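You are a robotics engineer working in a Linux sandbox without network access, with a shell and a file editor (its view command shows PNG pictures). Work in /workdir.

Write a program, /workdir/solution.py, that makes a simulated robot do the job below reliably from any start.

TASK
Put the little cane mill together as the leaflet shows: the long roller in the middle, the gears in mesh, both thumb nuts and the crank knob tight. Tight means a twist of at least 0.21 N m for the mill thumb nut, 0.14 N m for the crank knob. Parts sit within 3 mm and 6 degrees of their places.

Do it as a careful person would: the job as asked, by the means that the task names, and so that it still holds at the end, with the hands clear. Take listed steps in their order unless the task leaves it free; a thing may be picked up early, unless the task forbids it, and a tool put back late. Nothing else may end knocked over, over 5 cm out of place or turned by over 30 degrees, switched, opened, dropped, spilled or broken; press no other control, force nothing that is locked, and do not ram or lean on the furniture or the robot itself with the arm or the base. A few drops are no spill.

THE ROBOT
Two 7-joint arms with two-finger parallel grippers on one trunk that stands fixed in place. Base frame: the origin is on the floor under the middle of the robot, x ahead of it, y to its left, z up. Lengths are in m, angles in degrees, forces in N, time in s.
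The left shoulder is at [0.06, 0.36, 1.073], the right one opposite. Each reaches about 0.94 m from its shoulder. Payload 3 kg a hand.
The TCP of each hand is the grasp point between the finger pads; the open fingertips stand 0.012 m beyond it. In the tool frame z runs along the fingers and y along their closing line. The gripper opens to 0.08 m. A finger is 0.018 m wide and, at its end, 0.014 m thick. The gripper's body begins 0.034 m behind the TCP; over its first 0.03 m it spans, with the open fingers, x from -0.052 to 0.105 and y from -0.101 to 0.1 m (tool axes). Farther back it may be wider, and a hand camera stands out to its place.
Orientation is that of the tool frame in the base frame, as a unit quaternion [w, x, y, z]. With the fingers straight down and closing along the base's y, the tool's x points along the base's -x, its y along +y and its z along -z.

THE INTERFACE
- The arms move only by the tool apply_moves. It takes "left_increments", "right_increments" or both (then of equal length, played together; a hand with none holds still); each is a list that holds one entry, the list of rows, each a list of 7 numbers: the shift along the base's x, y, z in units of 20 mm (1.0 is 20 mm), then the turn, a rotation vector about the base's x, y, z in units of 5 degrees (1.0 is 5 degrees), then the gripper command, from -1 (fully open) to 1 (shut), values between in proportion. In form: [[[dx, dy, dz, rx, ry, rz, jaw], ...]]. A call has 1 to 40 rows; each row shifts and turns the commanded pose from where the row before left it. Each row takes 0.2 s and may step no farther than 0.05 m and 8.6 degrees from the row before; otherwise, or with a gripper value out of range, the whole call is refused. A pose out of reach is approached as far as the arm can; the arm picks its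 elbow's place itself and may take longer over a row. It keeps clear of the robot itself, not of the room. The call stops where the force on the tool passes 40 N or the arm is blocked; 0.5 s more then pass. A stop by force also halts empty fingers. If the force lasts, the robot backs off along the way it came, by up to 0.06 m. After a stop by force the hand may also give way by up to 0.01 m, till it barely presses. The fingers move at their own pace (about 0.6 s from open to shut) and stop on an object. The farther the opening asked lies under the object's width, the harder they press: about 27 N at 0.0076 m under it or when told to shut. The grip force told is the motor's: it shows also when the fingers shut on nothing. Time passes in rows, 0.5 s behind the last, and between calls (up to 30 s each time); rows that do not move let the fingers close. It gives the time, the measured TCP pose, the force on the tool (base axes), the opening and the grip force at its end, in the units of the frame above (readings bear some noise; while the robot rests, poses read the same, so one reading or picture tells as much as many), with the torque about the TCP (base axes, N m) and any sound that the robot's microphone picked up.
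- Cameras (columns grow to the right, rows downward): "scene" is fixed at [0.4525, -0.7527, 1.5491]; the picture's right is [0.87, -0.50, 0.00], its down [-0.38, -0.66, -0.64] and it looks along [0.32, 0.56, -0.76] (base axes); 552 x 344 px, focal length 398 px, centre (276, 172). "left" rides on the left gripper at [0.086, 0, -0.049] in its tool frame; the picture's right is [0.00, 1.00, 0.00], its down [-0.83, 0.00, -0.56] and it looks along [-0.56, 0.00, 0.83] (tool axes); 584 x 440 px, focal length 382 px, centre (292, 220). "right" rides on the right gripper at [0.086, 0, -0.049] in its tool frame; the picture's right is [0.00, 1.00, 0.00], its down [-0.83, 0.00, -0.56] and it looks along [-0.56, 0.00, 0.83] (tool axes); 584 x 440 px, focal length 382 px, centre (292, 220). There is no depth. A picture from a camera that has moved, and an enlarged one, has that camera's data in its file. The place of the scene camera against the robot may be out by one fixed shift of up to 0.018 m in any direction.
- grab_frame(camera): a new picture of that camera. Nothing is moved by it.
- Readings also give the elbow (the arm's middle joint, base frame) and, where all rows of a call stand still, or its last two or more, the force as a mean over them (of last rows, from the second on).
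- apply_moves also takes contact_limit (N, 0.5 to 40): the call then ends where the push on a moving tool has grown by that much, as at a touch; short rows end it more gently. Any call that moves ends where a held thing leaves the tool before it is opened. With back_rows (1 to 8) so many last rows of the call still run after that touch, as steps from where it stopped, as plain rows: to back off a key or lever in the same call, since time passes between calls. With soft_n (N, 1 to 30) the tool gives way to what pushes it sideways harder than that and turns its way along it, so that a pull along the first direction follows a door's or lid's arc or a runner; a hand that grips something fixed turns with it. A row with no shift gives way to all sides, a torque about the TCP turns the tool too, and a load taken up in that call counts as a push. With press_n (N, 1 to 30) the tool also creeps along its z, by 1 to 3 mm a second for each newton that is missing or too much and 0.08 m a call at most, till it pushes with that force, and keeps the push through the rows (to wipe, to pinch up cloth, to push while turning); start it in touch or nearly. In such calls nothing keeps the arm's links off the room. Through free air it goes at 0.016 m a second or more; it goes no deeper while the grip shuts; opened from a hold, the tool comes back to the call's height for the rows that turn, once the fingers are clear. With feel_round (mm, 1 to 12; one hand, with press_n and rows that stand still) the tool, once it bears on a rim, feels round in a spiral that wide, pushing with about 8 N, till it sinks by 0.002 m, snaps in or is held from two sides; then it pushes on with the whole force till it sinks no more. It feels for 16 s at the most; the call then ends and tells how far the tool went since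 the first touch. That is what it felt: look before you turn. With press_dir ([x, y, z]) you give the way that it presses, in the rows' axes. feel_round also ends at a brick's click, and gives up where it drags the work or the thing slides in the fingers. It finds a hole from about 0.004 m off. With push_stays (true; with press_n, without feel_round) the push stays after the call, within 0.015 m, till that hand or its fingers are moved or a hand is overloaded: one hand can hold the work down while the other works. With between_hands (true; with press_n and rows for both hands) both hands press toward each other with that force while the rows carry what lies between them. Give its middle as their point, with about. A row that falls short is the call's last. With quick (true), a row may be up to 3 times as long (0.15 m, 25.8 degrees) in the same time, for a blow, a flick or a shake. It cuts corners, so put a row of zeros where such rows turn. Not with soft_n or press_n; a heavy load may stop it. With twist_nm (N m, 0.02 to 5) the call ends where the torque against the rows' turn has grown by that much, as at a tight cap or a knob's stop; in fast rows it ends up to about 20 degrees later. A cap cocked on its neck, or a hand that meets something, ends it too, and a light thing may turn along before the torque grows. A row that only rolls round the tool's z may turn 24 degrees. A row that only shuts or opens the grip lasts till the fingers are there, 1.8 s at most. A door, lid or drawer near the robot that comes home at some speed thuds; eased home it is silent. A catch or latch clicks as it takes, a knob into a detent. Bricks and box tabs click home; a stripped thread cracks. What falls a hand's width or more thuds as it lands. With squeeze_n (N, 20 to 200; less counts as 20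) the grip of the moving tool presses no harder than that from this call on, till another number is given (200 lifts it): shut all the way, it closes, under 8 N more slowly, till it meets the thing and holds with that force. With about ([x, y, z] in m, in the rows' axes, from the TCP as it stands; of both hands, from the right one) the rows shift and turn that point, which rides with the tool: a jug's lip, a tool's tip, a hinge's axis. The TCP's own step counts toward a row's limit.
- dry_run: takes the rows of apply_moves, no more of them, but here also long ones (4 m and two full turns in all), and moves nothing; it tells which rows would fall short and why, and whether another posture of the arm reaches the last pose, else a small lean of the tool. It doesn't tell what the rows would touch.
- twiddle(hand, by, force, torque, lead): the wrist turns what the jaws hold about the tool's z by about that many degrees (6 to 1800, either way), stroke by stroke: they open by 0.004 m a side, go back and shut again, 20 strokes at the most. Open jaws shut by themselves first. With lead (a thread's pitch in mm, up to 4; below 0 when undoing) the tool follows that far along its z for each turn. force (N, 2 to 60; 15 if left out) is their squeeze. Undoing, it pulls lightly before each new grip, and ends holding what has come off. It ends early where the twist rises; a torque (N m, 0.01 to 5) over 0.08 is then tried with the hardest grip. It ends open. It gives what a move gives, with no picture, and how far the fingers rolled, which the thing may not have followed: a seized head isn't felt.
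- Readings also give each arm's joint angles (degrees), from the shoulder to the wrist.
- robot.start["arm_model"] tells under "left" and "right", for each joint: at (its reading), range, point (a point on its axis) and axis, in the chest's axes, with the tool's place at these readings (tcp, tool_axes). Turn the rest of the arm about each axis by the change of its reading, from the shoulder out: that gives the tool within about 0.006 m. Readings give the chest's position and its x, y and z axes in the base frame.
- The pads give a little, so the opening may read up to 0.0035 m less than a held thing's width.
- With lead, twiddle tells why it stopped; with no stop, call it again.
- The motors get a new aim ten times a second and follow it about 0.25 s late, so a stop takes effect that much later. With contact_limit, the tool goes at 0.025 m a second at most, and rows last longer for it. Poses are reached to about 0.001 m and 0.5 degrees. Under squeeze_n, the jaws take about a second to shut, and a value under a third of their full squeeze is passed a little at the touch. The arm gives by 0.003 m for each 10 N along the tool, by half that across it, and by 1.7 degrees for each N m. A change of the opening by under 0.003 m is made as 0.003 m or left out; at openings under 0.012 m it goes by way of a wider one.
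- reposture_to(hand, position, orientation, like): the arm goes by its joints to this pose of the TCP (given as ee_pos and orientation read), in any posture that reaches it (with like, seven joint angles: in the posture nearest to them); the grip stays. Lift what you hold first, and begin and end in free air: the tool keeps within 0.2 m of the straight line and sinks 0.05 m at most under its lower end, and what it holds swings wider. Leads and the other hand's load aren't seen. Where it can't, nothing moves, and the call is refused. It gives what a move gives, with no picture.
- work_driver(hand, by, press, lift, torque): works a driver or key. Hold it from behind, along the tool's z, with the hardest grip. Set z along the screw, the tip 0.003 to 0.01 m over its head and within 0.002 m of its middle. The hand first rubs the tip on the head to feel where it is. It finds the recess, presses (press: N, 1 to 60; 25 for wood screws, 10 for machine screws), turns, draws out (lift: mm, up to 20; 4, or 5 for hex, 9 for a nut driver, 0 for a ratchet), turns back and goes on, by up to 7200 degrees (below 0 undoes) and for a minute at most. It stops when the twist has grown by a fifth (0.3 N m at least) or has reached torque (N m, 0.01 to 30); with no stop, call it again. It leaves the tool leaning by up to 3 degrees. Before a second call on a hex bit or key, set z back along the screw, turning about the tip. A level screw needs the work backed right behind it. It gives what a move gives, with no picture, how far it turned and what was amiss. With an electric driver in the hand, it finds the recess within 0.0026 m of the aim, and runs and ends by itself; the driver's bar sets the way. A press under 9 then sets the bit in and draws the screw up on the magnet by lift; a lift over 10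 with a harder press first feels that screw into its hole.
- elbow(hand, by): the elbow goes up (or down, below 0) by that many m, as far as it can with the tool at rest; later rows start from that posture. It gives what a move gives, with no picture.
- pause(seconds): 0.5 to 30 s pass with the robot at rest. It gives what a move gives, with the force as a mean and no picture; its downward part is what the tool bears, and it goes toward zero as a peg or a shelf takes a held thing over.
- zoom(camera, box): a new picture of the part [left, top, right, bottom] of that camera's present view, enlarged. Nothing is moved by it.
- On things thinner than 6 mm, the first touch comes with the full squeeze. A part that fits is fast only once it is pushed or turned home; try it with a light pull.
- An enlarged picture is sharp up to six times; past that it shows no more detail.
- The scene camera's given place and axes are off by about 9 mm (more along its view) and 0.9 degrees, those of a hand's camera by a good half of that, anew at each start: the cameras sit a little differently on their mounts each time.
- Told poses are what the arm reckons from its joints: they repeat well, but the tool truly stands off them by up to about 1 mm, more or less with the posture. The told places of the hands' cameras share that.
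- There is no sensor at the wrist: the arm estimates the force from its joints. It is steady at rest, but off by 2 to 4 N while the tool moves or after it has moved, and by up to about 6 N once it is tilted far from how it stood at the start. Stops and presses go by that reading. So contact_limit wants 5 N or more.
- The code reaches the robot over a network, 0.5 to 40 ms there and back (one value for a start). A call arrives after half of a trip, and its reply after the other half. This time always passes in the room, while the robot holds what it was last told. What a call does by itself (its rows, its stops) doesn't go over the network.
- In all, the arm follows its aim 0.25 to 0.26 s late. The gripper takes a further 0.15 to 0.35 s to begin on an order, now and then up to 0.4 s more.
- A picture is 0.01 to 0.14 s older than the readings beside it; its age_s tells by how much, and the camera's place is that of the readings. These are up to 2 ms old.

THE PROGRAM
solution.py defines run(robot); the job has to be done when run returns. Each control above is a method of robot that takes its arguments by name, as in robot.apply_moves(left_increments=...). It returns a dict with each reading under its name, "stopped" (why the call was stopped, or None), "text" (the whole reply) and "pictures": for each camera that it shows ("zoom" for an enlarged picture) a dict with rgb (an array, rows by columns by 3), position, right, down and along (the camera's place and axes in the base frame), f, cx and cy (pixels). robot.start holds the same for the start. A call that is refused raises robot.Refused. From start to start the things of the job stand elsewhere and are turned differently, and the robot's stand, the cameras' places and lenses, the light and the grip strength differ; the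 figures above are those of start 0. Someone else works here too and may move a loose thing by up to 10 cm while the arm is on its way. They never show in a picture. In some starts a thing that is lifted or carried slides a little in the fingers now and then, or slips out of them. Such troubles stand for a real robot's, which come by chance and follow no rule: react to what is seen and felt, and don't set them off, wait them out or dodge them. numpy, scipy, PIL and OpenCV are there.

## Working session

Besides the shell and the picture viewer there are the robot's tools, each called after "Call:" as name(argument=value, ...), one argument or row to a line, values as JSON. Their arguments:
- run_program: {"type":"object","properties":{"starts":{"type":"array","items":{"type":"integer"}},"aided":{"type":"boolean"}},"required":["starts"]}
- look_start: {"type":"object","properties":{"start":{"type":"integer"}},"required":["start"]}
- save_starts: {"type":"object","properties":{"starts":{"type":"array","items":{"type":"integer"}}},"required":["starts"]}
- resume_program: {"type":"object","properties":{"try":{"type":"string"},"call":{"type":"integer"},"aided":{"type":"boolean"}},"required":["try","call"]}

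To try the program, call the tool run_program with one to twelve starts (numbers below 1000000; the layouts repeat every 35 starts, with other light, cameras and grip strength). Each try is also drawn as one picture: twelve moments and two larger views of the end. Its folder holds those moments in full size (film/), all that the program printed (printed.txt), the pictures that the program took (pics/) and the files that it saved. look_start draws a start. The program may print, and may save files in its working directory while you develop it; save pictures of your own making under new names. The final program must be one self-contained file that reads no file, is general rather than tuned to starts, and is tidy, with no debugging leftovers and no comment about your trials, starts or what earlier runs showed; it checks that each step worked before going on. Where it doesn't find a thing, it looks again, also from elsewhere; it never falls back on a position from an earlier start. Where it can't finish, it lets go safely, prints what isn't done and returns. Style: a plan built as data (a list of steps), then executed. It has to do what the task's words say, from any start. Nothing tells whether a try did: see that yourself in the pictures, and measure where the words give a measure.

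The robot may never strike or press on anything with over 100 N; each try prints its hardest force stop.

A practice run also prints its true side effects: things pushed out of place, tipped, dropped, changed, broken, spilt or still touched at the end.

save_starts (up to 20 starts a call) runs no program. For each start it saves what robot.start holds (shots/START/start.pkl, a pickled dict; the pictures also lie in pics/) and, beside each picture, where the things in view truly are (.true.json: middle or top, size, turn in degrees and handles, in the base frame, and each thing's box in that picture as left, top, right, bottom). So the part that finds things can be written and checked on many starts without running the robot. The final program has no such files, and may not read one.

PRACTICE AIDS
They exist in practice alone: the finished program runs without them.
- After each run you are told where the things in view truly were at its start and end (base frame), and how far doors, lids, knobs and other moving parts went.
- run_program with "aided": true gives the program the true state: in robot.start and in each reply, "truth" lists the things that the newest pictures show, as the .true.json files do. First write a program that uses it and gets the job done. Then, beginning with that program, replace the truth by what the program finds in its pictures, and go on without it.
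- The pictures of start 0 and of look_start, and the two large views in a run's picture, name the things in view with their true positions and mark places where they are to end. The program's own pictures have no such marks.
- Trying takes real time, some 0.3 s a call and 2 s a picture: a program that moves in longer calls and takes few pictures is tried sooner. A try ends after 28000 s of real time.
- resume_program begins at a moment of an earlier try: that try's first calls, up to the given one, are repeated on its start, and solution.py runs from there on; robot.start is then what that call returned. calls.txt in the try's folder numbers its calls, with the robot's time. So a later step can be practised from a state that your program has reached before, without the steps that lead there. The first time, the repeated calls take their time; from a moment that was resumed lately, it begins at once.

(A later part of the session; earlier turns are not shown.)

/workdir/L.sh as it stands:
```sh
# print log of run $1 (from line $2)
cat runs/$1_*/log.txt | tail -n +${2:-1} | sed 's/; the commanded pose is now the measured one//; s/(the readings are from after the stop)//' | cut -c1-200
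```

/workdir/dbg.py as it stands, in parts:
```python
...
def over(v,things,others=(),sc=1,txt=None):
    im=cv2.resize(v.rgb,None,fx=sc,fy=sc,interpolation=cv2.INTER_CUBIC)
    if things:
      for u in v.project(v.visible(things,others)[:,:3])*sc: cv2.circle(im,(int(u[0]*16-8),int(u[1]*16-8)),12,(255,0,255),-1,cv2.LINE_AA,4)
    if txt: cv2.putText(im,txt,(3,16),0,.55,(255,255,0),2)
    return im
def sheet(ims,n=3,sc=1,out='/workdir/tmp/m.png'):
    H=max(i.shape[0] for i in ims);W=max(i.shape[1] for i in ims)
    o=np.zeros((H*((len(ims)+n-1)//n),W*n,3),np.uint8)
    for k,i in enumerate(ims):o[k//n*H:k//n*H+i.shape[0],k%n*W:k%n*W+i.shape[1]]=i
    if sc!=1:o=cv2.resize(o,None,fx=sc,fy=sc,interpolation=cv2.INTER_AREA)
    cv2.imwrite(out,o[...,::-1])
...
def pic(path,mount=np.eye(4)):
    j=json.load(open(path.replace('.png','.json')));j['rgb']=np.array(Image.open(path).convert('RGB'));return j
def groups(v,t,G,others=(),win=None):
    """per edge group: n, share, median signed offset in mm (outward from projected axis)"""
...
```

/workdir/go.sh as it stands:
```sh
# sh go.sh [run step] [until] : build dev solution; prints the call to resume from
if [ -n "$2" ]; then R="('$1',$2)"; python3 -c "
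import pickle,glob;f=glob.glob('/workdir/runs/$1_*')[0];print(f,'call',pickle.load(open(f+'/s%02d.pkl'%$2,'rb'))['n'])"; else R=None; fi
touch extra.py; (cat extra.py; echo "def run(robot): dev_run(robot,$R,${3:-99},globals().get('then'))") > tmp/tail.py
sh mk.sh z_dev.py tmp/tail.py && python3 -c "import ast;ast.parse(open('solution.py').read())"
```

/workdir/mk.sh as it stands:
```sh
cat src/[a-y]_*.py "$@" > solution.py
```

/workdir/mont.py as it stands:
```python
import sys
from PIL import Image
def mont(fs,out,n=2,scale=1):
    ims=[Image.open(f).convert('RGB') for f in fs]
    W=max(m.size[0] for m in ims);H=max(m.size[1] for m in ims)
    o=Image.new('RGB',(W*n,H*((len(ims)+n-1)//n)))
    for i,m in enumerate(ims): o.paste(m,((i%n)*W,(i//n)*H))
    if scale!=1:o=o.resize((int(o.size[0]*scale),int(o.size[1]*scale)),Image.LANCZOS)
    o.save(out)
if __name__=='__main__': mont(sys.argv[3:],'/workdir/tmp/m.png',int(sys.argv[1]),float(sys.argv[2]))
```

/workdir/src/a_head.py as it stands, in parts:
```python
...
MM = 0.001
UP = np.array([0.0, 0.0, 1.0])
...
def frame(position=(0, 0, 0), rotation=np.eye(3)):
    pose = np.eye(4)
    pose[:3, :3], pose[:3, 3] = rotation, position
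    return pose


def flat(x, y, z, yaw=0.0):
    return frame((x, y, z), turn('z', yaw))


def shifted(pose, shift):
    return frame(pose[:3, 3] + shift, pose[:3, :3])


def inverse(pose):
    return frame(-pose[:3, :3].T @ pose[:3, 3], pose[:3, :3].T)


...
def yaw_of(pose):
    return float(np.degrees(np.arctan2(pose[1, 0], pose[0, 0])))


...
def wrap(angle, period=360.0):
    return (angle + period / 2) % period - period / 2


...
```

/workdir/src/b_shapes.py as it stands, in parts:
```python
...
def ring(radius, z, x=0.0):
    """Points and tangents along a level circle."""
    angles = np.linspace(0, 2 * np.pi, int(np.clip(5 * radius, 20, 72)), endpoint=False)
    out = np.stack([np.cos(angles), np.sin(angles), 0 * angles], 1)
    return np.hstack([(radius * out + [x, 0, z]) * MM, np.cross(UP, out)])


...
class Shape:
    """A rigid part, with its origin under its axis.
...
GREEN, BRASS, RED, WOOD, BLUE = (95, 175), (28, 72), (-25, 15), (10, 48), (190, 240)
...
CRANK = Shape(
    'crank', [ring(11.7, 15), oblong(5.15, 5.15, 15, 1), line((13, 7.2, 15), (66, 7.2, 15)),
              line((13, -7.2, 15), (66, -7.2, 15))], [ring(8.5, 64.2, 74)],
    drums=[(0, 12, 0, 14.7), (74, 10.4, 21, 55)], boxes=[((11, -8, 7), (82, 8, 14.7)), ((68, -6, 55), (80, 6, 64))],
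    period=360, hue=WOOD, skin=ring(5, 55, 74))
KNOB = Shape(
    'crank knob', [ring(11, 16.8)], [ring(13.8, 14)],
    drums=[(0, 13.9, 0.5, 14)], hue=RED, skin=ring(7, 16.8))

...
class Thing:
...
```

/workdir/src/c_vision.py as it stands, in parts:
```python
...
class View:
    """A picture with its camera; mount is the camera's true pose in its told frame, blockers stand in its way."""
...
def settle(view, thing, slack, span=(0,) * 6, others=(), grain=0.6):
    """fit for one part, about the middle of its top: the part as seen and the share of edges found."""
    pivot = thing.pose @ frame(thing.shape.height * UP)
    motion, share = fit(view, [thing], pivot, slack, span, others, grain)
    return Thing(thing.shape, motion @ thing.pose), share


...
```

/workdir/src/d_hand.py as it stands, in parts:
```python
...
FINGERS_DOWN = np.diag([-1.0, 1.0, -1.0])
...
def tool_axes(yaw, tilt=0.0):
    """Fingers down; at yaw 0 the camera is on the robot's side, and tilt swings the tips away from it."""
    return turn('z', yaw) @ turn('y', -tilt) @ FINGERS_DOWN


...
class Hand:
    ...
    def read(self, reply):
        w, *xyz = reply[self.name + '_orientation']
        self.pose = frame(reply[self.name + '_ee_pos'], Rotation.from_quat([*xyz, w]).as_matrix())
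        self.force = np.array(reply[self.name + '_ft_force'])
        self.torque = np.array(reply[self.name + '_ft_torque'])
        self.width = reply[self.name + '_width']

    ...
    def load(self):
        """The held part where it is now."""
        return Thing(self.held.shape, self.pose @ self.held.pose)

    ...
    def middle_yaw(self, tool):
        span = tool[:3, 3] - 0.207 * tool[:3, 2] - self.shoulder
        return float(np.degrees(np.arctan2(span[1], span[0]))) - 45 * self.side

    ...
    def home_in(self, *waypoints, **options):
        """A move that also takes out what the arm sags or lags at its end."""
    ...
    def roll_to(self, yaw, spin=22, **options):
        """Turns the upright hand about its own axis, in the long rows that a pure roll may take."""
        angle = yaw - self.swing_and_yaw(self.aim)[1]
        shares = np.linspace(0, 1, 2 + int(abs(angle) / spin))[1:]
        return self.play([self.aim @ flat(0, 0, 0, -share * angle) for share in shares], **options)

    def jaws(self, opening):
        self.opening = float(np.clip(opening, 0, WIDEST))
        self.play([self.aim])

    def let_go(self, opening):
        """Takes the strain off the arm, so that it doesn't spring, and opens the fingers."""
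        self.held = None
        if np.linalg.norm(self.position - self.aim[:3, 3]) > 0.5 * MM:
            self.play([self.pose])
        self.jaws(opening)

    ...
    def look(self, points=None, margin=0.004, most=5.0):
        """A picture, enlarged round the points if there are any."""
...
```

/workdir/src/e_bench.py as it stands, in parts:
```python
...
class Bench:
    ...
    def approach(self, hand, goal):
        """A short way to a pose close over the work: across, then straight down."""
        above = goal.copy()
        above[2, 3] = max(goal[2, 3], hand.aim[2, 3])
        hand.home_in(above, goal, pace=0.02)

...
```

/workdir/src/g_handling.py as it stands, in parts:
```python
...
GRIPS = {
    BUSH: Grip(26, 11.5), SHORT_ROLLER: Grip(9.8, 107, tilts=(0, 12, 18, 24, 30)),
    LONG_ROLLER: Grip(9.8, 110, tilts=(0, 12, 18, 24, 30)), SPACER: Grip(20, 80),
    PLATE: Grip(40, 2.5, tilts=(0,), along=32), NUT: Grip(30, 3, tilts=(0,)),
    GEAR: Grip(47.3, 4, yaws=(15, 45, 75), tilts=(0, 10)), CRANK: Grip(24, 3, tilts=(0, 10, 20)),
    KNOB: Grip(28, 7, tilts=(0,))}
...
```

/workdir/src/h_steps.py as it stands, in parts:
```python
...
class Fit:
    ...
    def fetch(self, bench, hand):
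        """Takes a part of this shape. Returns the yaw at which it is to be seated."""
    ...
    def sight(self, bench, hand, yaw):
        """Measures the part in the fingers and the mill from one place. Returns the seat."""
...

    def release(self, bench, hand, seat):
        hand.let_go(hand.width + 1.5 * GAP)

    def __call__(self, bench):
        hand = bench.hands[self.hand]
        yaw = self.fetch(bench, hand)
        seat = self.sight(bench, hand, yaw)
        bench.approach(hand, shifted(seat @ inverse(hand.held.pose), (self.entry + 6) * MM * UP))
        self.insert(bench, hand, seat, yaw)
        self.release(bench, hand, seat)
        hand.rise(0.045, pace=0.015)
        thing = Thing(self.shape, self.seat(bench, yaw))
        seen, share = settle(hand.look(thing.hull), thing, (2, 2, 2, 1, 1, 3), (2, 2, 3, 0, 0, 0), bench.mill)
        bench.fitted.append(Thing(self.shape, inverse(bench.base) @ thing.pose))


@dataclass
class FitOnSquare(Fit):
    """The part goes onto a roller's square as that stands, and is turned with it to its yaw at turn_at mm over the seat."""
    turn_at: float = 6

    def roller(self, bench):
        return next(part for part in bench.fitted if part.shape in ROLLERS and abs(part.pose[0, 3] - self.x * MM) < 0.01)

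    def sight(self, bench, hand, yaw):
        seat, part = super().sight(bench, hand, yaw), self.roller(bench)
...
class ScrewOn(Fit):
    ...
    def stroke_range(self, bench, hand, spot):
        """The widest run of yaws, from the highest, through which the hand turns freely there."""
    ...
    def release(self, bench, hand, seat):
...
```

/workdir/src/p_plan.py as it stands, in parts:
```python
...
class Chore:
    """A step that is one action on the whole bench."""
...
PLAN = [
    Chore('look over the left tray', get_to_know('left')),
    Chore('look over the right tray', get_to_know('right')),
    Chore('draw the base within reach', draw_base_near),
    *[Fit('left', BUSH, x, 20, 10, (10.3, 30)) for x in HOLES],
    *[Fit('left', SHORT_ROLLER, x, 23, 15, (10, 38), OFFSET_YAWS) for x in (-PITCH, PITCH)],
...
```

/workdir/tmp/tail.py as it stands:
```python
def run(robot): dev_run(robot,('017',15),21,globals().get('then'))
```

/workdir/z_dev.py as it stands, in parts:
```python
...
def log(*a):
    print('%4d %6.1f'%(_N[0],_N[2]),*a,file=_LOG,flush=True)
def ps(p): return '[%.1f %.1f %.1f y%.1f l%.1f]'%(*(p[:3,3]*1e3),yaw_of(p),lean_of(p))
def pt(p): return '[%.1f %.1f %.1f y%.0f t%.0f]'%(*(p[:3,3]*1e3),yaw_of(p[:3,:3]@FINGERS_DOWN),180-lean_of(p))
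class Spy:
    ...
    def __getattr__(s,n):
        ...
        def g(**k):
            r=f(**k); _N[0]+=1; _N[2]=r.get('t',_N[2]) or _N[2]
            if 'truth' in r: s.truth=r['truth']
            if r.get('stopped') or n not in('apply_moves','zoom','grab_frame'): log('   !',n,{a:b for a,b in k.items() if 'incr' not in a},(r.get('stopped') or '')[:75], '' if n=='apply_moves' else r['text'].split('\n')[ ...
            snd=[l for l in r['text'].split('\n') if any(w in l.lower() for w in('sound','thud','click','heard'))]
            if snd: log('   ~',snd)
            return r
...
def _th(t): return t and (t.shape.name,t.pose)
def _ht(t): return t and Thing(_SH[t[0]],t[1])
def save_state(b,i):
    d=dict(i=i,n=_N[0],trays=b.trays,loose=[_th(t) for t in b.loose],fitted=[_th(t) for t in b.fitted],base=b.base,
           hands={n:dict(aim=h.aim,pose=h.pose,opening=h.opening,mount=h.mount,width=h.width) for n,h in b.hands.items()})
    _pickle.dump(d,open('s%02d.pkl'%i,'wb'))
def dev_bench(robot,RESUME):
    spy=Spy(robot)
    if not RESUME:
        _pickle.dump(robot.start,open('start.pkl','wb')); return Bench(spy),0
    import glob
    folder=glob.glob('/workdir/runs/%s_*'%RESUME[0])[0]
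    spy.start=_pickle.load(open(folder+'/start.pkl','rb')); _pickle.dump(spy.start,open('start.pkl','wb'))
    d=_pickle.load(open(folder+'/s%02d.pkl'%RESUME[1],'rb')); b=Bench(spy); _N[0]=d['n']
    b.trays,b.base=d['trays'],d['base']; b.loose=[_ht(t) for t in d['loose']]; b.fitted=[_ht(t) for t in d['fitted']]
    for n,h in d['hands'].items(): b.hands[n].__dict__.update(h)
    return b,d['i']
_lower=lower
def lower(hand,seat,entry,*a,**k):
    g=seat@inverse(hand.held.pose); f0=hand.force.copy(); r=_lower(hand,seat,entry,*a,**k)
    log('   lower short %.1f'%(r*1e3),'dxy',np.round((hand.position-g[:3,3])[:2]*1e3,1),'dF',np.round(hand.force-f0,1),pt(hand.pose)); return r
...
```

View /workdir/start0/pics/000_scene.png

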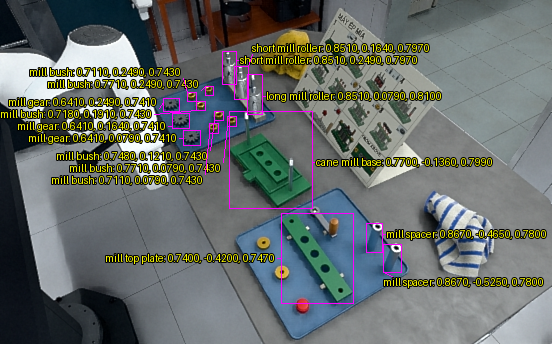

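```bash
cd /workdir && ls runs/019_start14 | head -50 | tr '\n' ' '; ls runs/019_start14/film; sh L.sh 019 | tail -75; ls tmp pics | head -80 | tr '\n' ' '
```

```text
calls.txt film film.png log.txt o0415_1.jpg o0424_2.jpg o0425_3.jpg o0546_4.jpg o0550_5.jpg o0558_6.jpg o0559_7.jpg o0674_8.jpg o0680_9.jpg o0690_10.jpg o0691_11.jpg o0692_12.jpg o0701_13.jpg o0706_14.jpg o0714_15.jpg o0715_16.jpg o0716_17.jpg o0725_18.jpg o0730_19.jpg o0740_20.jpg o0741_21.jpg o0742_22.jpg o0750_23.jpg o0756_24.jpg o0766_25.jpg o0767_26.jpg o0768_27.jpg o0777_28.jpg pics printed.txt s15.pkl s16.pkl s17.pkl s18.pkl s19.pkl s20.pkl s21.pkl solution.py start.pkl 00_515s.png
01_543s.png
02_573s.png
03_637s.png
04_671s.png
05_706s.png
06_744s.png
07_783s.png
08_824s.png
09_915s.png
10_965s.png
11_1014s.png
 472  632.8    stroke 210..70 [753.9 -113.0 869.6 y69 t0] [-0.6  5.9  1.9] T 0.01 0.00
 480  643.5    stroke 210..70 [753.6 -113.0 871.1 y70 t0] [-1.4  0.6  3.4] T -0.11 0.02
 488  654.2    stroke 210..70 [753.4 -113.2 869.1 y70 t0] [-0.1  4.1  2.5] T -0.01 -0.01
 496  663.3    stroke 210..70 [753.2 -114.0 868.4 y69 t0] [-1.4 -1.7  2.1] T 0.04 0.02
 504  673.0    stroke 210..70 [753.4 -113.8 868.3 y69 t0] [-4.4  1.8  2.5] T -0.07 -0.05
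 509  680.2    stroke 210..70 [753.4 -113.4 868.1 y69 t0] [-5.1 -0.6  2.4] T -0.03 0.01
 517  689.3    ! apply_moves {'twist_nm': 0.25} stopped in row 6 (right hand): the torque grew by the amount asked; the com 
 517  689.3    stroke 210..70 [753.8 -114.3 867.6 y114 t0] [ 0.8 -1.   1.6] T -0.03 0.09
 529  699.7    tighten [-0.03 -0.03 -0.08 -0.01 -0.02  0.03  0.01  0.06  0.01] [753.4 -113.4 867.0 y-175 t0]
 542  710.5    tighten [ 0.06  0.12  0.06 -0.02  0.02 -0.01 -0.09 -0.16 -0.15] [752.8 -113.4 865.7 y-174 t0]
 546  714.2    fit __call__ thumb nut 0.87 d [-0.2  1.4  0.1] [-0.1  0.  -0. ] [752.9 -113.5 851.2 y20.0 l0.1]
 546  714.2 STEP 16 thumb nut at +100 mm, 120 mm up real 129
 550  722.6    fit take thumb nut 0.90 d [ 0.6 -0.3  1. ] [-0. -0. -0.] [659.5 -290.9 735.1 y12.7 l0.0]
 555  727.5    grip w 28.5 F 27 [660.0 -291.2 750.6 y13 t0]
 558  732.4    fit gauge thumb nut 0.92 d [-0.5 -0.6  0.8] [-1.5  0.1  0. ] [600.3 12.7 884.7 y19.9 l1.6]
 559  732.4    fit refit base 0.60 d [ 1.1 -0.7 -0.5] [-0.3  0.6 -0. ] [678.1 -49.6 731.8 y140.0 l0.7]
 563  738.6    ! apply_moves {'contact_limit': 9} stopped in row 13 (right hand): the force on the tool changed by as much as 
 563  738.6    lower short 0.4 dxy [-0.2 -1. ] dF [-0.5 -4.1  0.5] [600.5 14.5 873.8 y20 t1]
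 570  748.9    stroke 225..-65 [599.4 14.8 874.1 y-66 t0] [-4.5  1.5  1.3] T 0.03 0.13
 577  760.1    stroke 225..-65 [599.5 14.4 872.6 y-65 t0] [-0.7  1.1  3.3] T 0.10 -0.04
 585  772.4    stroke 225..-65 [599.7 14.4 872.1 y-65 t0] [0.1 2.6 1.1] T -0.04 -0.03
 591  783.1    stroke 225..-65 [599.7 14.4 870.8 y-65 t0] [-1.3  0.   2.2] T -0.01 -0.08
 598  793.1    stroke 210..70 [599.3 13.8 869.8 y69 t0] [-5.6  3.   2.1] T 0.02 0.07
 606  803.3    stroke 210..70 [599.6 14.0 868.9 y69 t0] [1.2 2.7 1.1] T 0.07 -0.02
 612  812.3    stroke 210..70 [599.3 13.8 869.0 y69 t0] [-1.2  1.4  2.2] T -0.01 -0.01
 617  819.5    stroke 210..70 [599.5 13.9 868.2 y69 t0] [-1.6  1.   1.5] T 0.02 0.01
 622  826.3    stroke 210..70 [599.6 14.3 867.9 y69 t0] [1.1 1.5 2. ] T 0.03 0.00
 629  834.7    stroke 210..70 [599.3 13.4 867.2 y69 t0] [-5.6 -1.9  2.7] T 0.02 0.03
 635  842.8    stroke 210..70 [599.5 13.8 867.0 y69 t0] [-4.9 -2.4  3.1] T 0.06 -0.08
 642  851.1    ! apply_moves {'twist_nm': 0.25} stopped in row 4 (right hand): the torque grew by the amount asked; the com 
 642  851.1    stroke 210..70 [599.0 14.5 866.2 y166 t0] [-0.3  3.1  1.5] T 0.03 0.09
 656  862.7    tighten [-0.03  0.09  0.03  0.1   0.07  0.06 -0.09 -0.11 -0.19] [600.2 14.4 866.7 y-174 t0]
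 671  874.6    tighten [0.   0.17 0.3  0.3  0.26 0.33 0.28 0.27 0.24] [600.0 14.2 866.1 y-174 t0]
 674  877.3    fit __call__ thumb nut 0.86 d [-0.6 -0.4  0.4] [ 0.1 -0.4 -0. ] [599.5 14.6 851.1 y20.0 l0.4]
 674  877.3 STEP 17 gear at -42 mm, 128 mm up real 259
 680  891.4    fit take gear 0.95 d [ 0.4  0.3 -1.5] [-0.   0.  -0.1] [655.7 214.6 733.3 y-97.3 l0.0]
 685  896.9    grip w 46.8 F 27 [655.8 214.9 751.0 y-22 t10]
 690  903.1    fit gauge gear 1.00 d [ 0.6 -1.7 -0. ] [ 0.3  0.2 -0.4] [692.7 -97.4 921.8 y-115.4 l0.7]
 691  903.1    fit refit base 0.57 d [ 0.1  2.2 -1.8] [-0.2  0.4 -1.6] [677.0 -50.2 728.6 y138.4 l0.5]
 692  903.1    fit sight short roller 0.96 d [ 1.4  0.1 -1.6] [ 0.   0.  -0.1] [708.5 -78.4 750.2 y-26.7 l0.0]
 696  909.5    lower short 4.5 dxy [-0.4  0.5] dF [-3.   0.2  0.4] [709.0 -76.0 879.1 y-41 t10]
 698  912.3    ! apply_moves {'contact_limit': 9} stopped in row 8 (left hand): the force on the tool changed by as much as w 
 698  912.3    lower short 0.4 dxy [-0.4  0.4] dF [1.6 0.  1.4] [709.0 -76.1 875.0 y-41 t10]
 701  915.0    fit __call__ gear 0.98 d [-0.3 -0.1  0.7] [0.1 0.2 0.2] [707.3 -77.5 857.5 y-116.4 l0.3]
 701  915.0 STEP 18 gear at +42 mm, 128 mm up real 285
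 706  924.0    fit take gear 0.99 d [-0.7 -0.2 -1.5] [ 0.   0.  -0.1] [665.4 298.9 733.1 y-7.3 l0.0]
 710  928.8    grip w 46.8 F 27 [665.0 299.2 749.8 y8 t0]
 714  934.7    fit gauge gear 0.98 d [ 1.  -1.5  0.4] [ 0.2  0.3 -0. ] [611.1 -61.1 904.9 y-56.8 l0.7]
 715  934.7    fit refit base 0.58 d [ 0.3  2.1 -0.1] [-0.2  0.6  1.5] [676.5 -51.0 729.2 y139.8 l0.6]
 716  934.7    fit sight short roller 0.97 d [ 1.2  0.6 -1.5] [ 0.   0.  -1.9] [644.2 -23.4 750.3 y-27.1 l0.0]
 720  941.5    lower short 5.1 dxy [-1.  -0.9] dF [ 0.1  0.7 -0.6] [642.2 -22.2 878.2 y-12 t0]
 722  946.0    ! apply_moves {'contact_limit': 9} stopped in row 6 (left hand): the force on the tool changed by as much as w 
 722  946.0    lower short 0.7 dxy [-0.8 -0.5] dF [-0.8 -1.   1.4] [643.5 -21.6 873.8 y-40 t0]
 725  949.0    fit __call__ gear 0.99 d [0.3 0.2 0.7] [ 0.2  0.  -0.2] [643.2 -23.5 857.5 y-55.4 l0.2]
 725  949.0 STEP 19 gear at +0 mm, 128 mm up real 310
 730  955.3    fit take gear 0.99 d [ 1.2 -1.  -1.3] [ 0.   0.  -0.1] [645.9 130.1 733.4 y-7.3 l0.0]
 735  960.8    grip w 46.8 F 27 [645.6 130.6 749.4 y7 t1]
 740  966.3    fit gauge gear 1.00 d [ 0.8 -0.9  0.4] [0.2 0.  0.1] [687.0 -28.9 914.5 y-40.0 l0.5]
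 741  966.3    fit refit base 0.63 d [ 0.  -0.8  0.4] [ 0.4 -0.7 -0.1] [673.3 -49.4 729.2 y139.7 l0.8]
 742  966.3    fit sight long roller 0.85 d [-0.2 -0.  -1.4] [ 0.  -0.  -1.8] [675.3 -49.8 750.8 y-42.1 l0.0]
 745  972.2    lower short 17.3 dxy [-0.  -0.3] dF [-1.  -0.6 -0.1] [675.0 -48.3 890.1 y-28 t1]
 747  975.8    ! apply_moves {'contact_limit': 9} stopped in row 11 (left hand): the force on the tool changed by as much as  
 747  975.8    lower short 0.6 dxy [ 0.2 -0.1] dF [0.2 0.9 1.5] [675.2 -48.1 873.4 y-26 t1]
 750  978.8    fit __call__ gear 0.98 d [-0.3  0.   0.3] [ 0.1 -0.1 -0.1] [675.3 -49.7 857.5 y-40.4 l0.2]
 750  978.8 STEP 20 crank at +0 mm, 142 mm up real 333
 756  988.8    fit take crank 0.82 d [ 1.4  0.3 -1.9] [-0.  -0.  -0.2] [810.9 -279.8 733.6 y-90.8 l0.0]
 761  994.3    grip w 22.8 F 27 [811.2 -279.3 748.6 y-91 t0]
 766 1002.4    fit gauge crank 0.93 d [-0.8  0.3  1.6] [ 0.  -0.1 -0. ] [675.1 -49.8 916.3 y49.8 l0.5]
 767 1002.4    fit refit base 0.59 d [-1.8 -1.3  1.6] [ 0.  -0.   0.5] [677.5 -50.1 730.9 y140.2 l0.0]
 768 1002.4    fit sight long roller 0.82 d [-0.2  0.4 -0.7] [-0.  0. -2.] [677.8 -49.7 753.2 y-41.9 l0.0]
 772 1008.6    lower short 3.6 dxy [-0.2  0. ] dF [ 0.3  0.4 -1.1] [677.8 -49.4 889.9 y48 t1]
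 774 1011.6    ! apply_moves {'contact_limit': 9} stopped in row 7 (right hand): the force on the tool changed by as much as  
 774 1011.6    lower short -0.2 dxy [0.1 0.2] dF [-2.   1.4  0.1] [678.1 -49.2 886.1 y50 t0]
 777 1014.5    fit __call__ crank 0.63 d [1.4 0.5 0.8] [-0.8  2.8 -0.9] [677.8 -49.4 873.7 y49.2 l2.9]
 777 1014.5 END real 359
pics:  tmp: m.png m1.png tail.py 
```

```bash
cd /workdir && grep -h -A1 twiddle runs/01[78]_*/log.txt | cut -c1-420 | head -30; grep -h twiddle runs/01[78]_*/calls.txt | cut -c1-300 | head; grep -h "grip w" runs/0*/log.txt | awk '{print $7}' | sort | uniq -c; ls runs/002_start1/pics runs/004_start6/pics | head -40 | tr '\n' ' '
```

```text
 433  580.2    ! twiddle {'hand': 'right', 'by': 90, 'lead': 1.25, 'torque': 0.3}  t: 580.2
 433  580.2 [753.4 -113.7 877.0 y-70 t0] 0.0453 [-2.2 -0.1  1.2]
--
 436  608.6    ! twiddle {'hand': 'right', 'by': 270, 'lead': 1.25, 'torque': 0.3}  t: 608.6
 436  608.6 [753.6 -113.4 877.3 y19 t1] 0.0462 [-1.5 -0.1  0. ]
 439  660.8    ! twiddle {'hand': 'right', 'by': 720, 'lead': 1.25, 'torque': 0.3}  t: 660.8
 439  660.8 [754.5 -113.2 876.4 y19 t1] 0.0447 [2.  2.  1.8]
433 580.2 s twiddle
436 608.6 s twiddle
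439 660.8 s twiddle
433 580.2 s twiddle
436 608.6 s twiddle
439 660.8 s twiddle
441 726.0 s twiddle
443 792.5 s twiddle
     23 27
      2 28
runs/002_start1/pics: 000_left.json 000_left.png 000_right.json 000_right.png 000_scene.json 000_scene.png  runs/004_start6/pics: 000_left.json 000_left.png 000_right.json 000_right.png 000_scene.json 000_scene.png 001_zoom.json 001_zoom.png 002_zoom.json 002_zoom.png 003_zoom.json 003_zoom.png 004_zoom.json 004_zoom.png 005_zoom.json 005_zoom.png 006_zoom.json 006_zoom.png 007_zoom.json 007_zoom.png 
```

View /workdir/runs/019_start14/film.png

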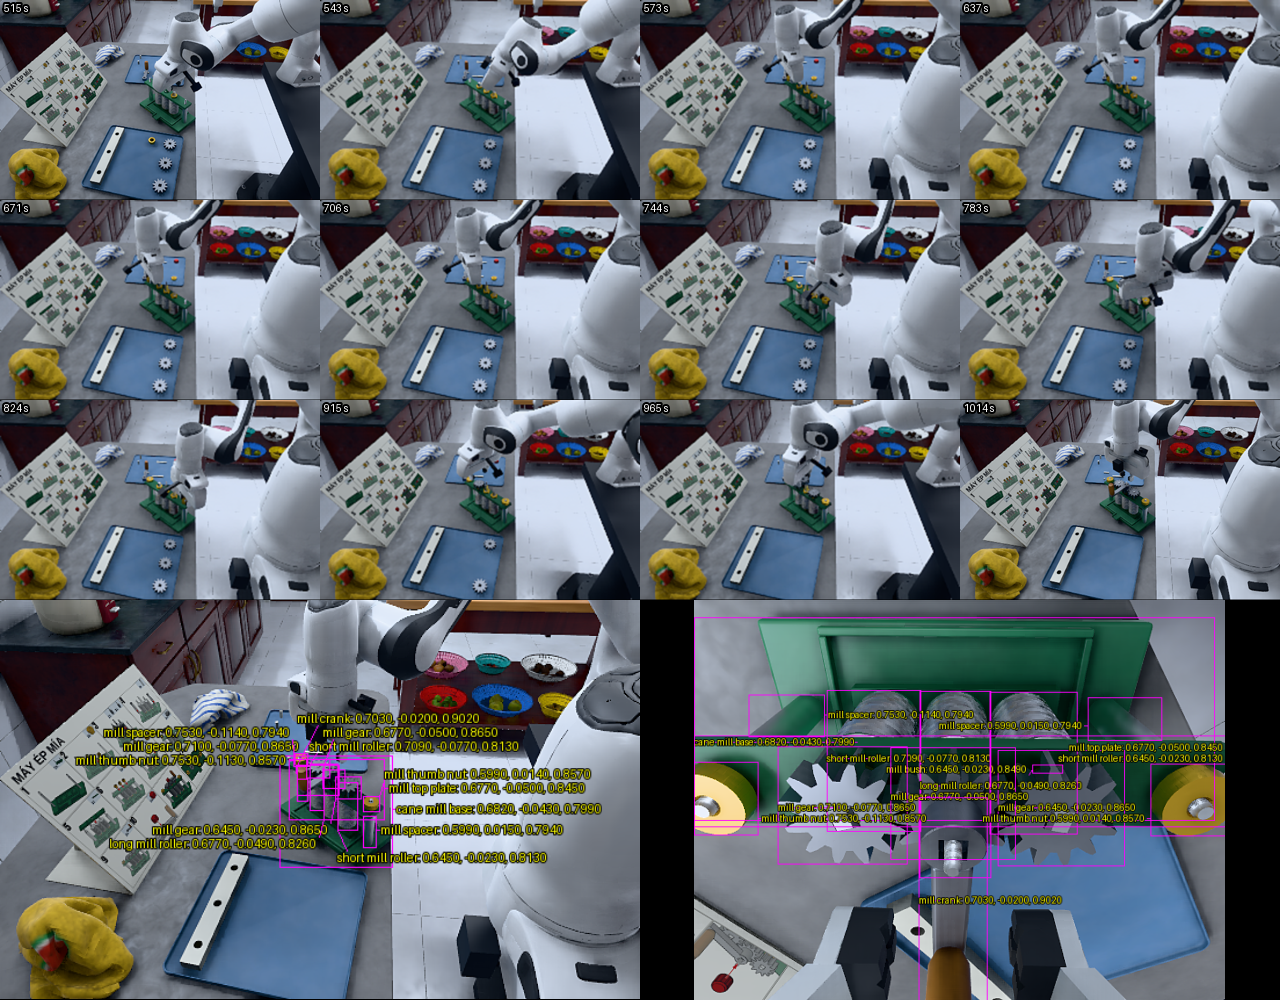

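```bash
cd /workdir && python3 - <<'E'
s=open('z_dev.py').read()
s=s.replace("mount=h.mount,width=h.width) for","mount=h.mount,width=h.width,held=_th(h.held)) for")
s=s.replace("    for n,h in d['hands'].items(): b.hands[n].__dict__.update(h)\n","    for n,h in d['hands'].items(): b.hands[n].__dict__.update(h); b.hands[n].held=_ht(h.get('held'))\n")
s=s.replace("r['text'].split('\\n')[0][:300])","' | '.join(l for l in r['text'].split('\\n') if not l.startswith(('left','right','t:','chest',' t:')))[:400])")
open('z_dev.py','w').write(s)
E
cat > extra.py <<'E'
def crank_now(b,hand):
    part=b.fitted[-1]; th=Thing(CRANK,b.base@part.pose)
    return th
def then(b):
    st=PLAN[21]; hand=b.hands['right']
    yaw=st.fetch(b,hand); seat=st.sight(b,hand,yaw)
    b.approach(hand, shifted(seat @ inverse(hand.held.pose), (st.entry + 6) * MM * UP))
    short=lower(hand,seat,st.entry*MM); log('short',short, ps(hand.load.pose)); save_state(b,30)
    spot=hand.load.pose[:3,3]+0.019*UP
    mid=hand.middle_yaw(frame(spot,FINGERS_DOWN))
    for k in range(3):
        hand.let_go(0.035); hand.roll_to(mid+145); hand.home_in(frame(spot,tool_axes(mid+145)))
        hand.look(); hand.jaws(0); spot[2]-=0.0008
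        hand.roll_to(mid-145); log('stroke',pt(hand.pose),np.round(hand.force,1),np.round(hand.torque,2))
        b.robot.zoom(camera='scene',box=[200,60,400,200])
    hand.let_go(0.035); save_state(b,31)
E
sh go.sh 019 21 21
```

```text
/workdir/runs/019_start14 call 777
```

Call:
resume_program(
  try="runs/019_start14",
  call=777,
)

```text
start 14: the program ran to its end; ended at 1030 s after 18 calls; force stops 0; side effects: mill knob is still touched; picture: runs/020_start14/film.png
truly, at the start (base frame, m): cane mill base middle [0.828, -0.125, 0.799], turned 171.0 degrees; mill bush middle [0.797, 0.285, 0.743], turned -97.0 degrees; mill bush middle [0.737, 0.292, 0.743], turned -97.0 degrees; short mill roller middle [0.877, 0.276, 0.797], turned -97.0 degrees; mill gear middle [0.668, 0.3, 0.741], turned -97.0 degrees; mill bush middle [0.765, 0.229, 0.743], turned -141.0 degrees; mill bush middle [0.712, 0.169, 0.743], turned -128.0 degrees; long mill roller middle [0.857, 0.107, 0.81], turned -97.0 degrees; mill gear middle [0.658, 0.215, 0.741], turned -97.0 degrees; mill bush middle [0.765, 0.13, 0.743], turned -142.0 degrees; mill bush middle [0.718, 0.123, 0.743], turned -97.0 degrees; short mill roller middle [0.867, 0.191, 0.797], turned -97.0 degrees; mill gear middle [0.648, 0.131, 0.741], turned -97.0 degrees; mill spacer middle [0.868, -0.424, 0.78], turned -91.0 degrees; mill spacer middle [0.867, -0.484, 0.78], turned -91.0 degrees; mill top plate middle [0.742, -0.377, 0.747], turned -91.0 degrees
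truly, at the end (base frame, m): cane mill base middle [0.682, -0.043, 0.799], turned 140.0 degrees; mill bush middle [0.71, -0.076, 0.849], turned -144.0 degrees; short mill roller middle [0.709, -0.077, 0.813], turned -117.0 degrees; mill gear middle [0.668, 0.3, 0.741], turned -97.0 degrees; mill bush middle [0.645, -0.022, 0.849], turned -132.0 degrees; long mill roller middle [0.676, -0.051, 0.826], turned -131.0 degrees; mill gear middle [0.815, 0.029, 0.737], turned -137.0 degrees; mill bush middle [0.676, -0.05, 0.849], turned -83.0 degrees; short mill roller middle [0.645, -0.022, 0.813], turned -116.0 degrees; mill gear middle [0.648, 0.131, 0.741], turned -97.0 degrees; mill spacer middle [0.753, -0.114, 0.794], turned -90.0 degrees; mill spacer middle [0.599, 0.015, 0.794], turned -55.0 degrees; mill top plate middle [0.677, -0.049, 0.845], turned -40.0 degrees; mill crank middle [0.701, -0.022, 0.889], turned 49.0 degrees; mill thumb nut middle [0.599, 0.014, 0.857], turned -112.0 degrees; mill thumb nut middle [0.753, -0.113, 0.857], turned -10.0 degrees
```

```bash
cd /workdir && sh L.sh 020; head -5 runs/020_start14/calls.txt; tail -22 runs/020_start14/calls.txt | cut -c1-150;  sed -n '672,690p' runs/020_start14/calls.txt | cut -c1-150; sed -n '672,690p' runs/019_start14/calls.txt | cut -c1-150
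```

```text
 777    0.0 END real 290
 782 1018.2    fit take crank knob 0.85 d [ 0.  -0.1 -0.3] [-0. -0.  0.] [656.2 -461.3 734.3 y-14.9 l0.0]
 787 1023.1    grip w 26.7 F 27 [656.3 -461.4 753.1 y-15 t0]
 792 1029.8    fit gauge crank knob 0.56 d [ 0.1 -0.3  0.9] [ 0.2 -1.9  0.1] [669.8 -26.8 917.2 y20.2 l1.8]
 792 1029.8    fit gauge crank knob 0.60 d [ 0.9 -0.4  0.5] [ 0.3 -3.2  0.2] [670.9 -26.4 916.8 y20.3 l3.1]
 792 1029.8 Traceback (most recent call last):
  File "solution.py", line 1459, in dev_run
    if then: then(b)
             ~~~~^^^
  File "solution.py", line 1468, in then
    yaw=st.fetch(b,hand); seat=st.sight(b,hand,yaw)
                               ~~~~~~~~^^^^^^^^^^^^
  File "solution.py", line 1236, in sight
    gauge(hand)
    ~~~~~^^^^^^
  File "solution.py", line 1155, in gauge
    raise Trouble(f'the {load.shape.name} does not sit well in the fingers')
<run_path>.Trouble: the crank knob does not sit well in the fingers

1 1.8 s apply_moves
2 2.5 s apply_moves
3 3.2 s apply_moves
4 3.3 s grab_frame
5 4.4 s apply_moves
774 1008.5 s apply_moves
775 1009.8 s apply_moves
776 1011.3 s apply_moves
777 1011.4 s zoom
778 1012.8 s apply_moves
779 1016.7 s apply_moves
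780 1017.4 s apply_moves
781 1018.2 s apply_moves
782 1018.2 s zoom
783 1019.0 s apply_moves
784 1019.7 s apply_moves
785 1020.4 s apply_moves
786 1022.0 s apply_moves
787 1023.1 s apply_moves
788 1024.4 s apply_moves
789 1028.4 s apply_moves
790 1029.1 s apply_moves
791 1029.8 s apply_moves
792 1029.9 s zoom
793 1030.2 s grab_frame
794 1030.2 s grab_frame
795 1030.3 s grab_frame
672 875.8 s apply_moves
673 877.3 s apply_moves
674 877.3 s zoom
675 880.9 s apply_moves
676 887.2 s apply_moves
677 890.0 s apply_moves
678 890.7 s apply_moves
679 891.4 s apply_moves
680 891.5 s zoom
681 892.3 s apply_moves
682 893.0 s apply_moves
683 893.8 s apply_moves
684 895.3 s apply_moves
685 896.9 s apply_moves
686 898.2 s apply_moves
687 901.5 s apply_moves
688 902.3 s apply_moves
689 903.0 s apply_moves
690 903.0 s zoom
672 875.8 s apply_moves
673 877.3 s apply_moves
674 877.3 s zoom
675 880.9 s apply_moves
676 887.2 s apply_moves
677 890.0 s apply_moves
678 890.7 s apply_moves
679 891.4 s apply_moves
680 891.5 s zoom
681 892.3 s apply_moves
682 893.0 s apply_moves
683 893.8 s apply_moves
684 895.3 s apply_moves
685 896.9 s apply_moves
686 898.2 s apply_moves
687 901.6 s apply_moves
688 902.4 s apply_moves
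689 903.1 s apply_moves
690 903.1 s zoom
```

View /workdir/runs/020_start14/film.png

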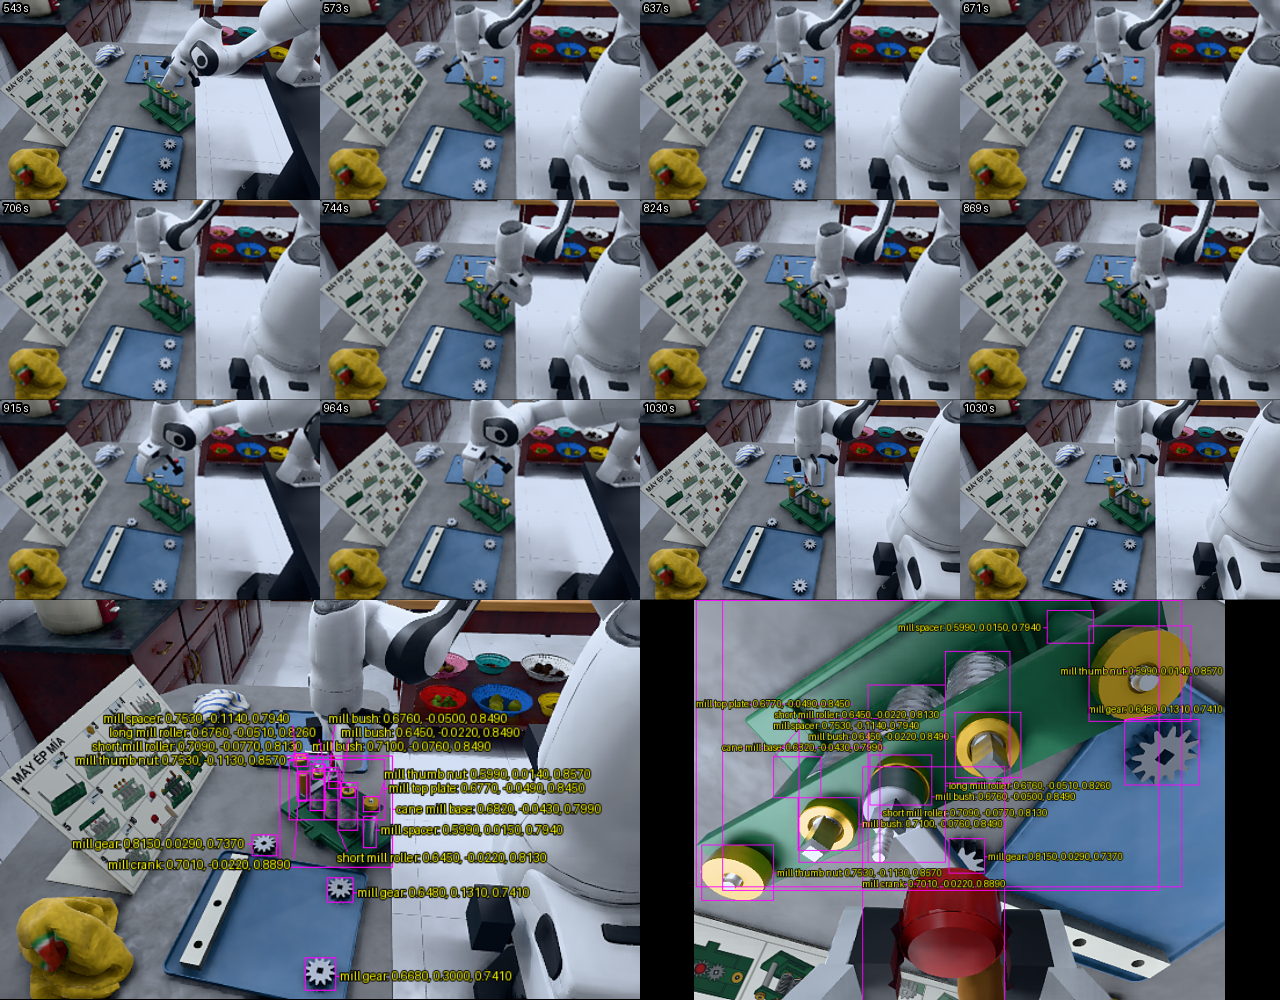

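```bash
cd /workdir && ls runs/020_start14/pics | tail -12 | tr '\n' ' '; python3 mont.py 2 1 runs/020_start14/o0782_1.jpg runs/020_start14/o0792_3.jpg
```

```text
838_zoom.json 838_zoom.png 844_zoom.json 844_zoom.png 854_zoom.json 854_zoom.png 855_left.json 855_left.png 856_right.json 856_right.png 857_scene.json 857_scene.png 
```

View /workdir/tmp/m.png

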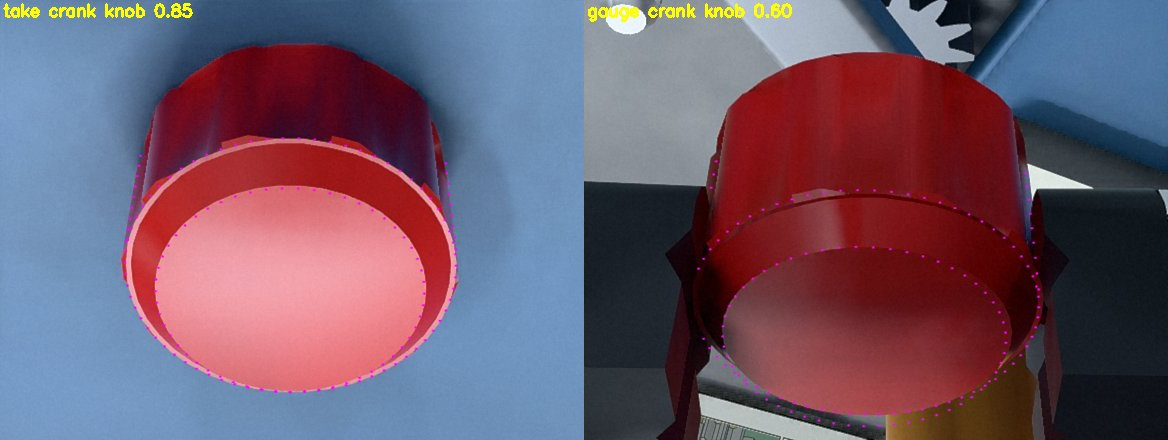

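```bash
cd /workdir && nproc && cat > t.py <<'E'
from dbg import *
import re
d=pickle.load(open('runs/019_start14/s21.pkl','rb'));M=d['hands']['right']['mount']
for f,pose in(('844',flat(.6562,-.4613,.7343)),('854',flat(.6698,-.0268,.9172))):
    v=View(pic(f'runs/020_start14/pics/{f}_zoom.png'),M)
    K=Shape('k',[ring(11,17)],[ring(13.6,14),ring(13.6,0)],drums=[(0,13.6,0,14),(0,11.6,14,16)])
    t,s=settle(v,Thing(K,pose),(2,2,2,.5,.5,0),(2,2,2,0,0,0));print(ps(t.pose),s)
    groups(v,t,[('top',ring(11,17)),('rim',ring(13.6,14)),('foot',ring(13.6,0))])
    sheet([over(v,[t])],1,out=f'tmp/k{f}.png')
E
python3 t.py && python3 mont.py 2 1 tmp/k844.png tmp/k854.png
```

```text
2
[655.7 -461.0 734.9 y-0.0 l0.7] 0.8277777777777777
   top            n 55 found 1.00  off [-0.07  0.05  0.09]
   rim            n 68 found 1.00  off [-0.19  0.01  0.14]
   foot           n 35 found 1.00  off [-0.14 -0.    0.15]
[668.9 -27.1 917.1 y0.0 l0.2] 0.852760736196319
   top            n 55 found 1.00  off [-0.03  0.04  0.12]
   rim            n 52 found 1.00  off [-0.34 -0.07  0.29]
   foot           n 34 found 1.00  off [-0.09 -0.    0.18]
```

```bash
cd /workdir && python3 - <<'E'
s=open('src/b_shapes.py').read()
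s=s.replace("""[ring(11, 16.8)], [ring(13.8, 14)],
    drums=[(0, 13.9, 0.5, 14)], hue=RED, skin=ring(7, 16.8))""","""[ring(11, 17)], [ring(13.6, 14), ring(13.6, 0)],
    drums=[(0, 13.6, 0, 14), (0, 11.6, 14, 16)], hue=RED, skin=ring(7, 17))""")
open('src/b_shapes.py','w').write(s)
s=open('src/h_steps.py').read()
i=s.index("    def release(self, bench, hand, seat):\n        grip")
s=s[:i]+'''    def release(self, bench, hand, seat):
        grip = GRIPS[self.shape]
        spot = hand.load.pose[:3, 3] + (grip.tips + 12) * MM * UP
        floor = spot[2] - self.thread * MM
        opening = grip.width * MM + 0.007
        hand.let_go(opening)
        good = 0
        for stroke in range(22):
            high, low = self.stroke_range(bench, hand, np.array([*spot[:2], max(spot[2] - 0.001, floor)]))
            hand.roll_to(high)
            spot[2] = max(spot[2] - (high - low) / 720 * self.pitch * MM, floor)
            hand.home_in(frame(spot, tool_axes(high)))
            spot[2] = max(spot[2] - (high - low) / 720 * self.pitch * MM, floor)
            t0 = hand.torque[2]
            hand.jaws(0)
            t1 = hand.torque[2]
            hand.roll_to(low)
            t2, f2, y2 = hand.torque[2], hand.force, yaw_of(hand.pose)
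            hand.jaws(opening)
            t3 = hand.torque[2]
            log('   stroke %.0f..%.0f'%(high, low), pt(hand.pose), np.round(f2,1), np.round(f2-hand.force,1), 'T %.2f %.2f %.2f %.2f  %.2f spring %.2f'%(t0, t1,t2,t3,t2-t3,wrap(y2-yaw_of(hand.pose))))
            good = good + 1 if t2 - t3 > 0.2 else 0
            if good == 3:
                break
'''
open('src/h_steps.py','w').write(s)
E
cat > extra.py <<'E'
PLAN[16]=Chore('skip',lambda b:(b.robot.twiddle(hand='right',by=30,torque=0.25,lead=1.25),setattr(b.hands['right'],'aim',b.hands['right'].pose)) if 0 else None)
def then(b):
    st=PLAN[21]; hand=b.hands['right']
    yaw=st.fetch(b,hand); seat=st.sight(b,hand,yaw)
    b.approach(hand, shifted(seat @ inverse(hand.held.pose), (st.entry + 6) * MM * UP))
    short=lower(hand,seat,st.entry*MM); log('short',short, ps(hand.load.pose)); save_state(b,30)
    spot=hand.load.pose[:3,3]+0.019*UP
    mid=hand.middle_yaw(frame(spot,FINGERS_DOWN))
    for k in range(3):
        hand.let_go(0.035); hand.roll_to(mid+145); hand.home_in(frame(spot,tool_axes(mid+145)))
        hand.look(); hand.jaws(0); spot[2]-=0.0008
        hand.roll_to(mid-145); log('stroke',pt(hand.pose),np.round(hand.force,1),np.round(hand.torque,2))
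    hand.let_go(0.035); hand.look(); save_state(b,31)
E
sh go.sh 017 15 21
```

```text
/workdir/runs/017_start14 call 409
```

Call:
resume_program(
  try="runs/017_start14",
  call=409,
)

```text
start 14: the program ran to its end; ended at 808 s after 192 calls; force stops 0; side effects: none; picture: runs/021_start14/film.png
truly, at the start (base frame, m): cane mill base middle [0.828, -0.125, 0.799], turned 171.0 degrees; mill bush middle [0.797, 0.285, 0.743], turned -97.0 degrees; mill bush middle [0.737, 0.292, 0.743], turned -97.0 degrees; short mill roller middle [0.877, 0.276, 0.797], turned -97.0 degrees; mill gear middle [0.668, 0.3, 0.741], turned -97.0 degrees; mill bush middle [0.765, 0.229, 0.743], turned -141.0 degrees; mill bush middle [0.712, 0.169, 0.743], turned -128.0 degrees; long mill roller middle [0.857, 0.107, 0.81], turned -97.0 degrees; mill gear middle [0.658, 0.215, 0.741], turned -97.0 degrees; mill bush middle [0.765, 0.13, 0.743], turned -142.0 degrees; mill bush middle [0.718, 0.123, 0.743], turned -97.0 degrees; short mill roller middle [0.867, 0.191, 0.797], turned -97.0 degrees; mill gear middle [0.648, 0.131, 0.741], turned -97.0 degrees; mill spacer middle [0.868, -0.424, 0.78], turned -91.0 degrees; mill spacer middle [0.867, -0.484, 0.78], turned -91.0 degrees; mill top plate middle [0.742, -0.377, 0.747], turned -91.0 degrees
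truly, at the end (base frame, m): cane mill base middle [0.681, -0.045, 0.799], turned 139.0 degrees; mill bush middle [0.709, -0.079, 0.849], turned -145.0 degrees; short mill roller middle [0.708, -0.079, 0.813], turned -117.0 degrees; mill gear middle [0.647, -0.082, 0.761], turned 26.0 degrees; mill bush middle [0.644, -0.024, 0.849], turned -132.0 degrees; long mill roller middle [0.677, -0.051, 0.826], turned -133.0 degrees; mill gear middle [0.709, -0.08, 0.865], turned -117.0 degrees; mill bush middle [0.677, -0.051, 0.849], turned -84.0 degrees; short mill roller middle [0.644, -0.024, 0.814], turned -112.0 degrees; mill gear middle [0.648, 0.131, 0.741], turned -97.0 degrees; mill spacer middle [0.752, -0.117, 0.794], turned -91.0 degrees; mill spacer middle [0.6, 0.015, 0.794], turned -56.0 degrees; mill top plate middle [0.676, -0.051, 0.845], turned -41.0 degrees; mill crank middle [0.81, -0.315, 0.766], turned -91.0 degrees; mill thumb nut middle [0.659, -0.29, 0.741], turned -91.0 degrees; mill thumb nut middle [0.752, -0.116, 0.857], turned -111.0 degrees
```

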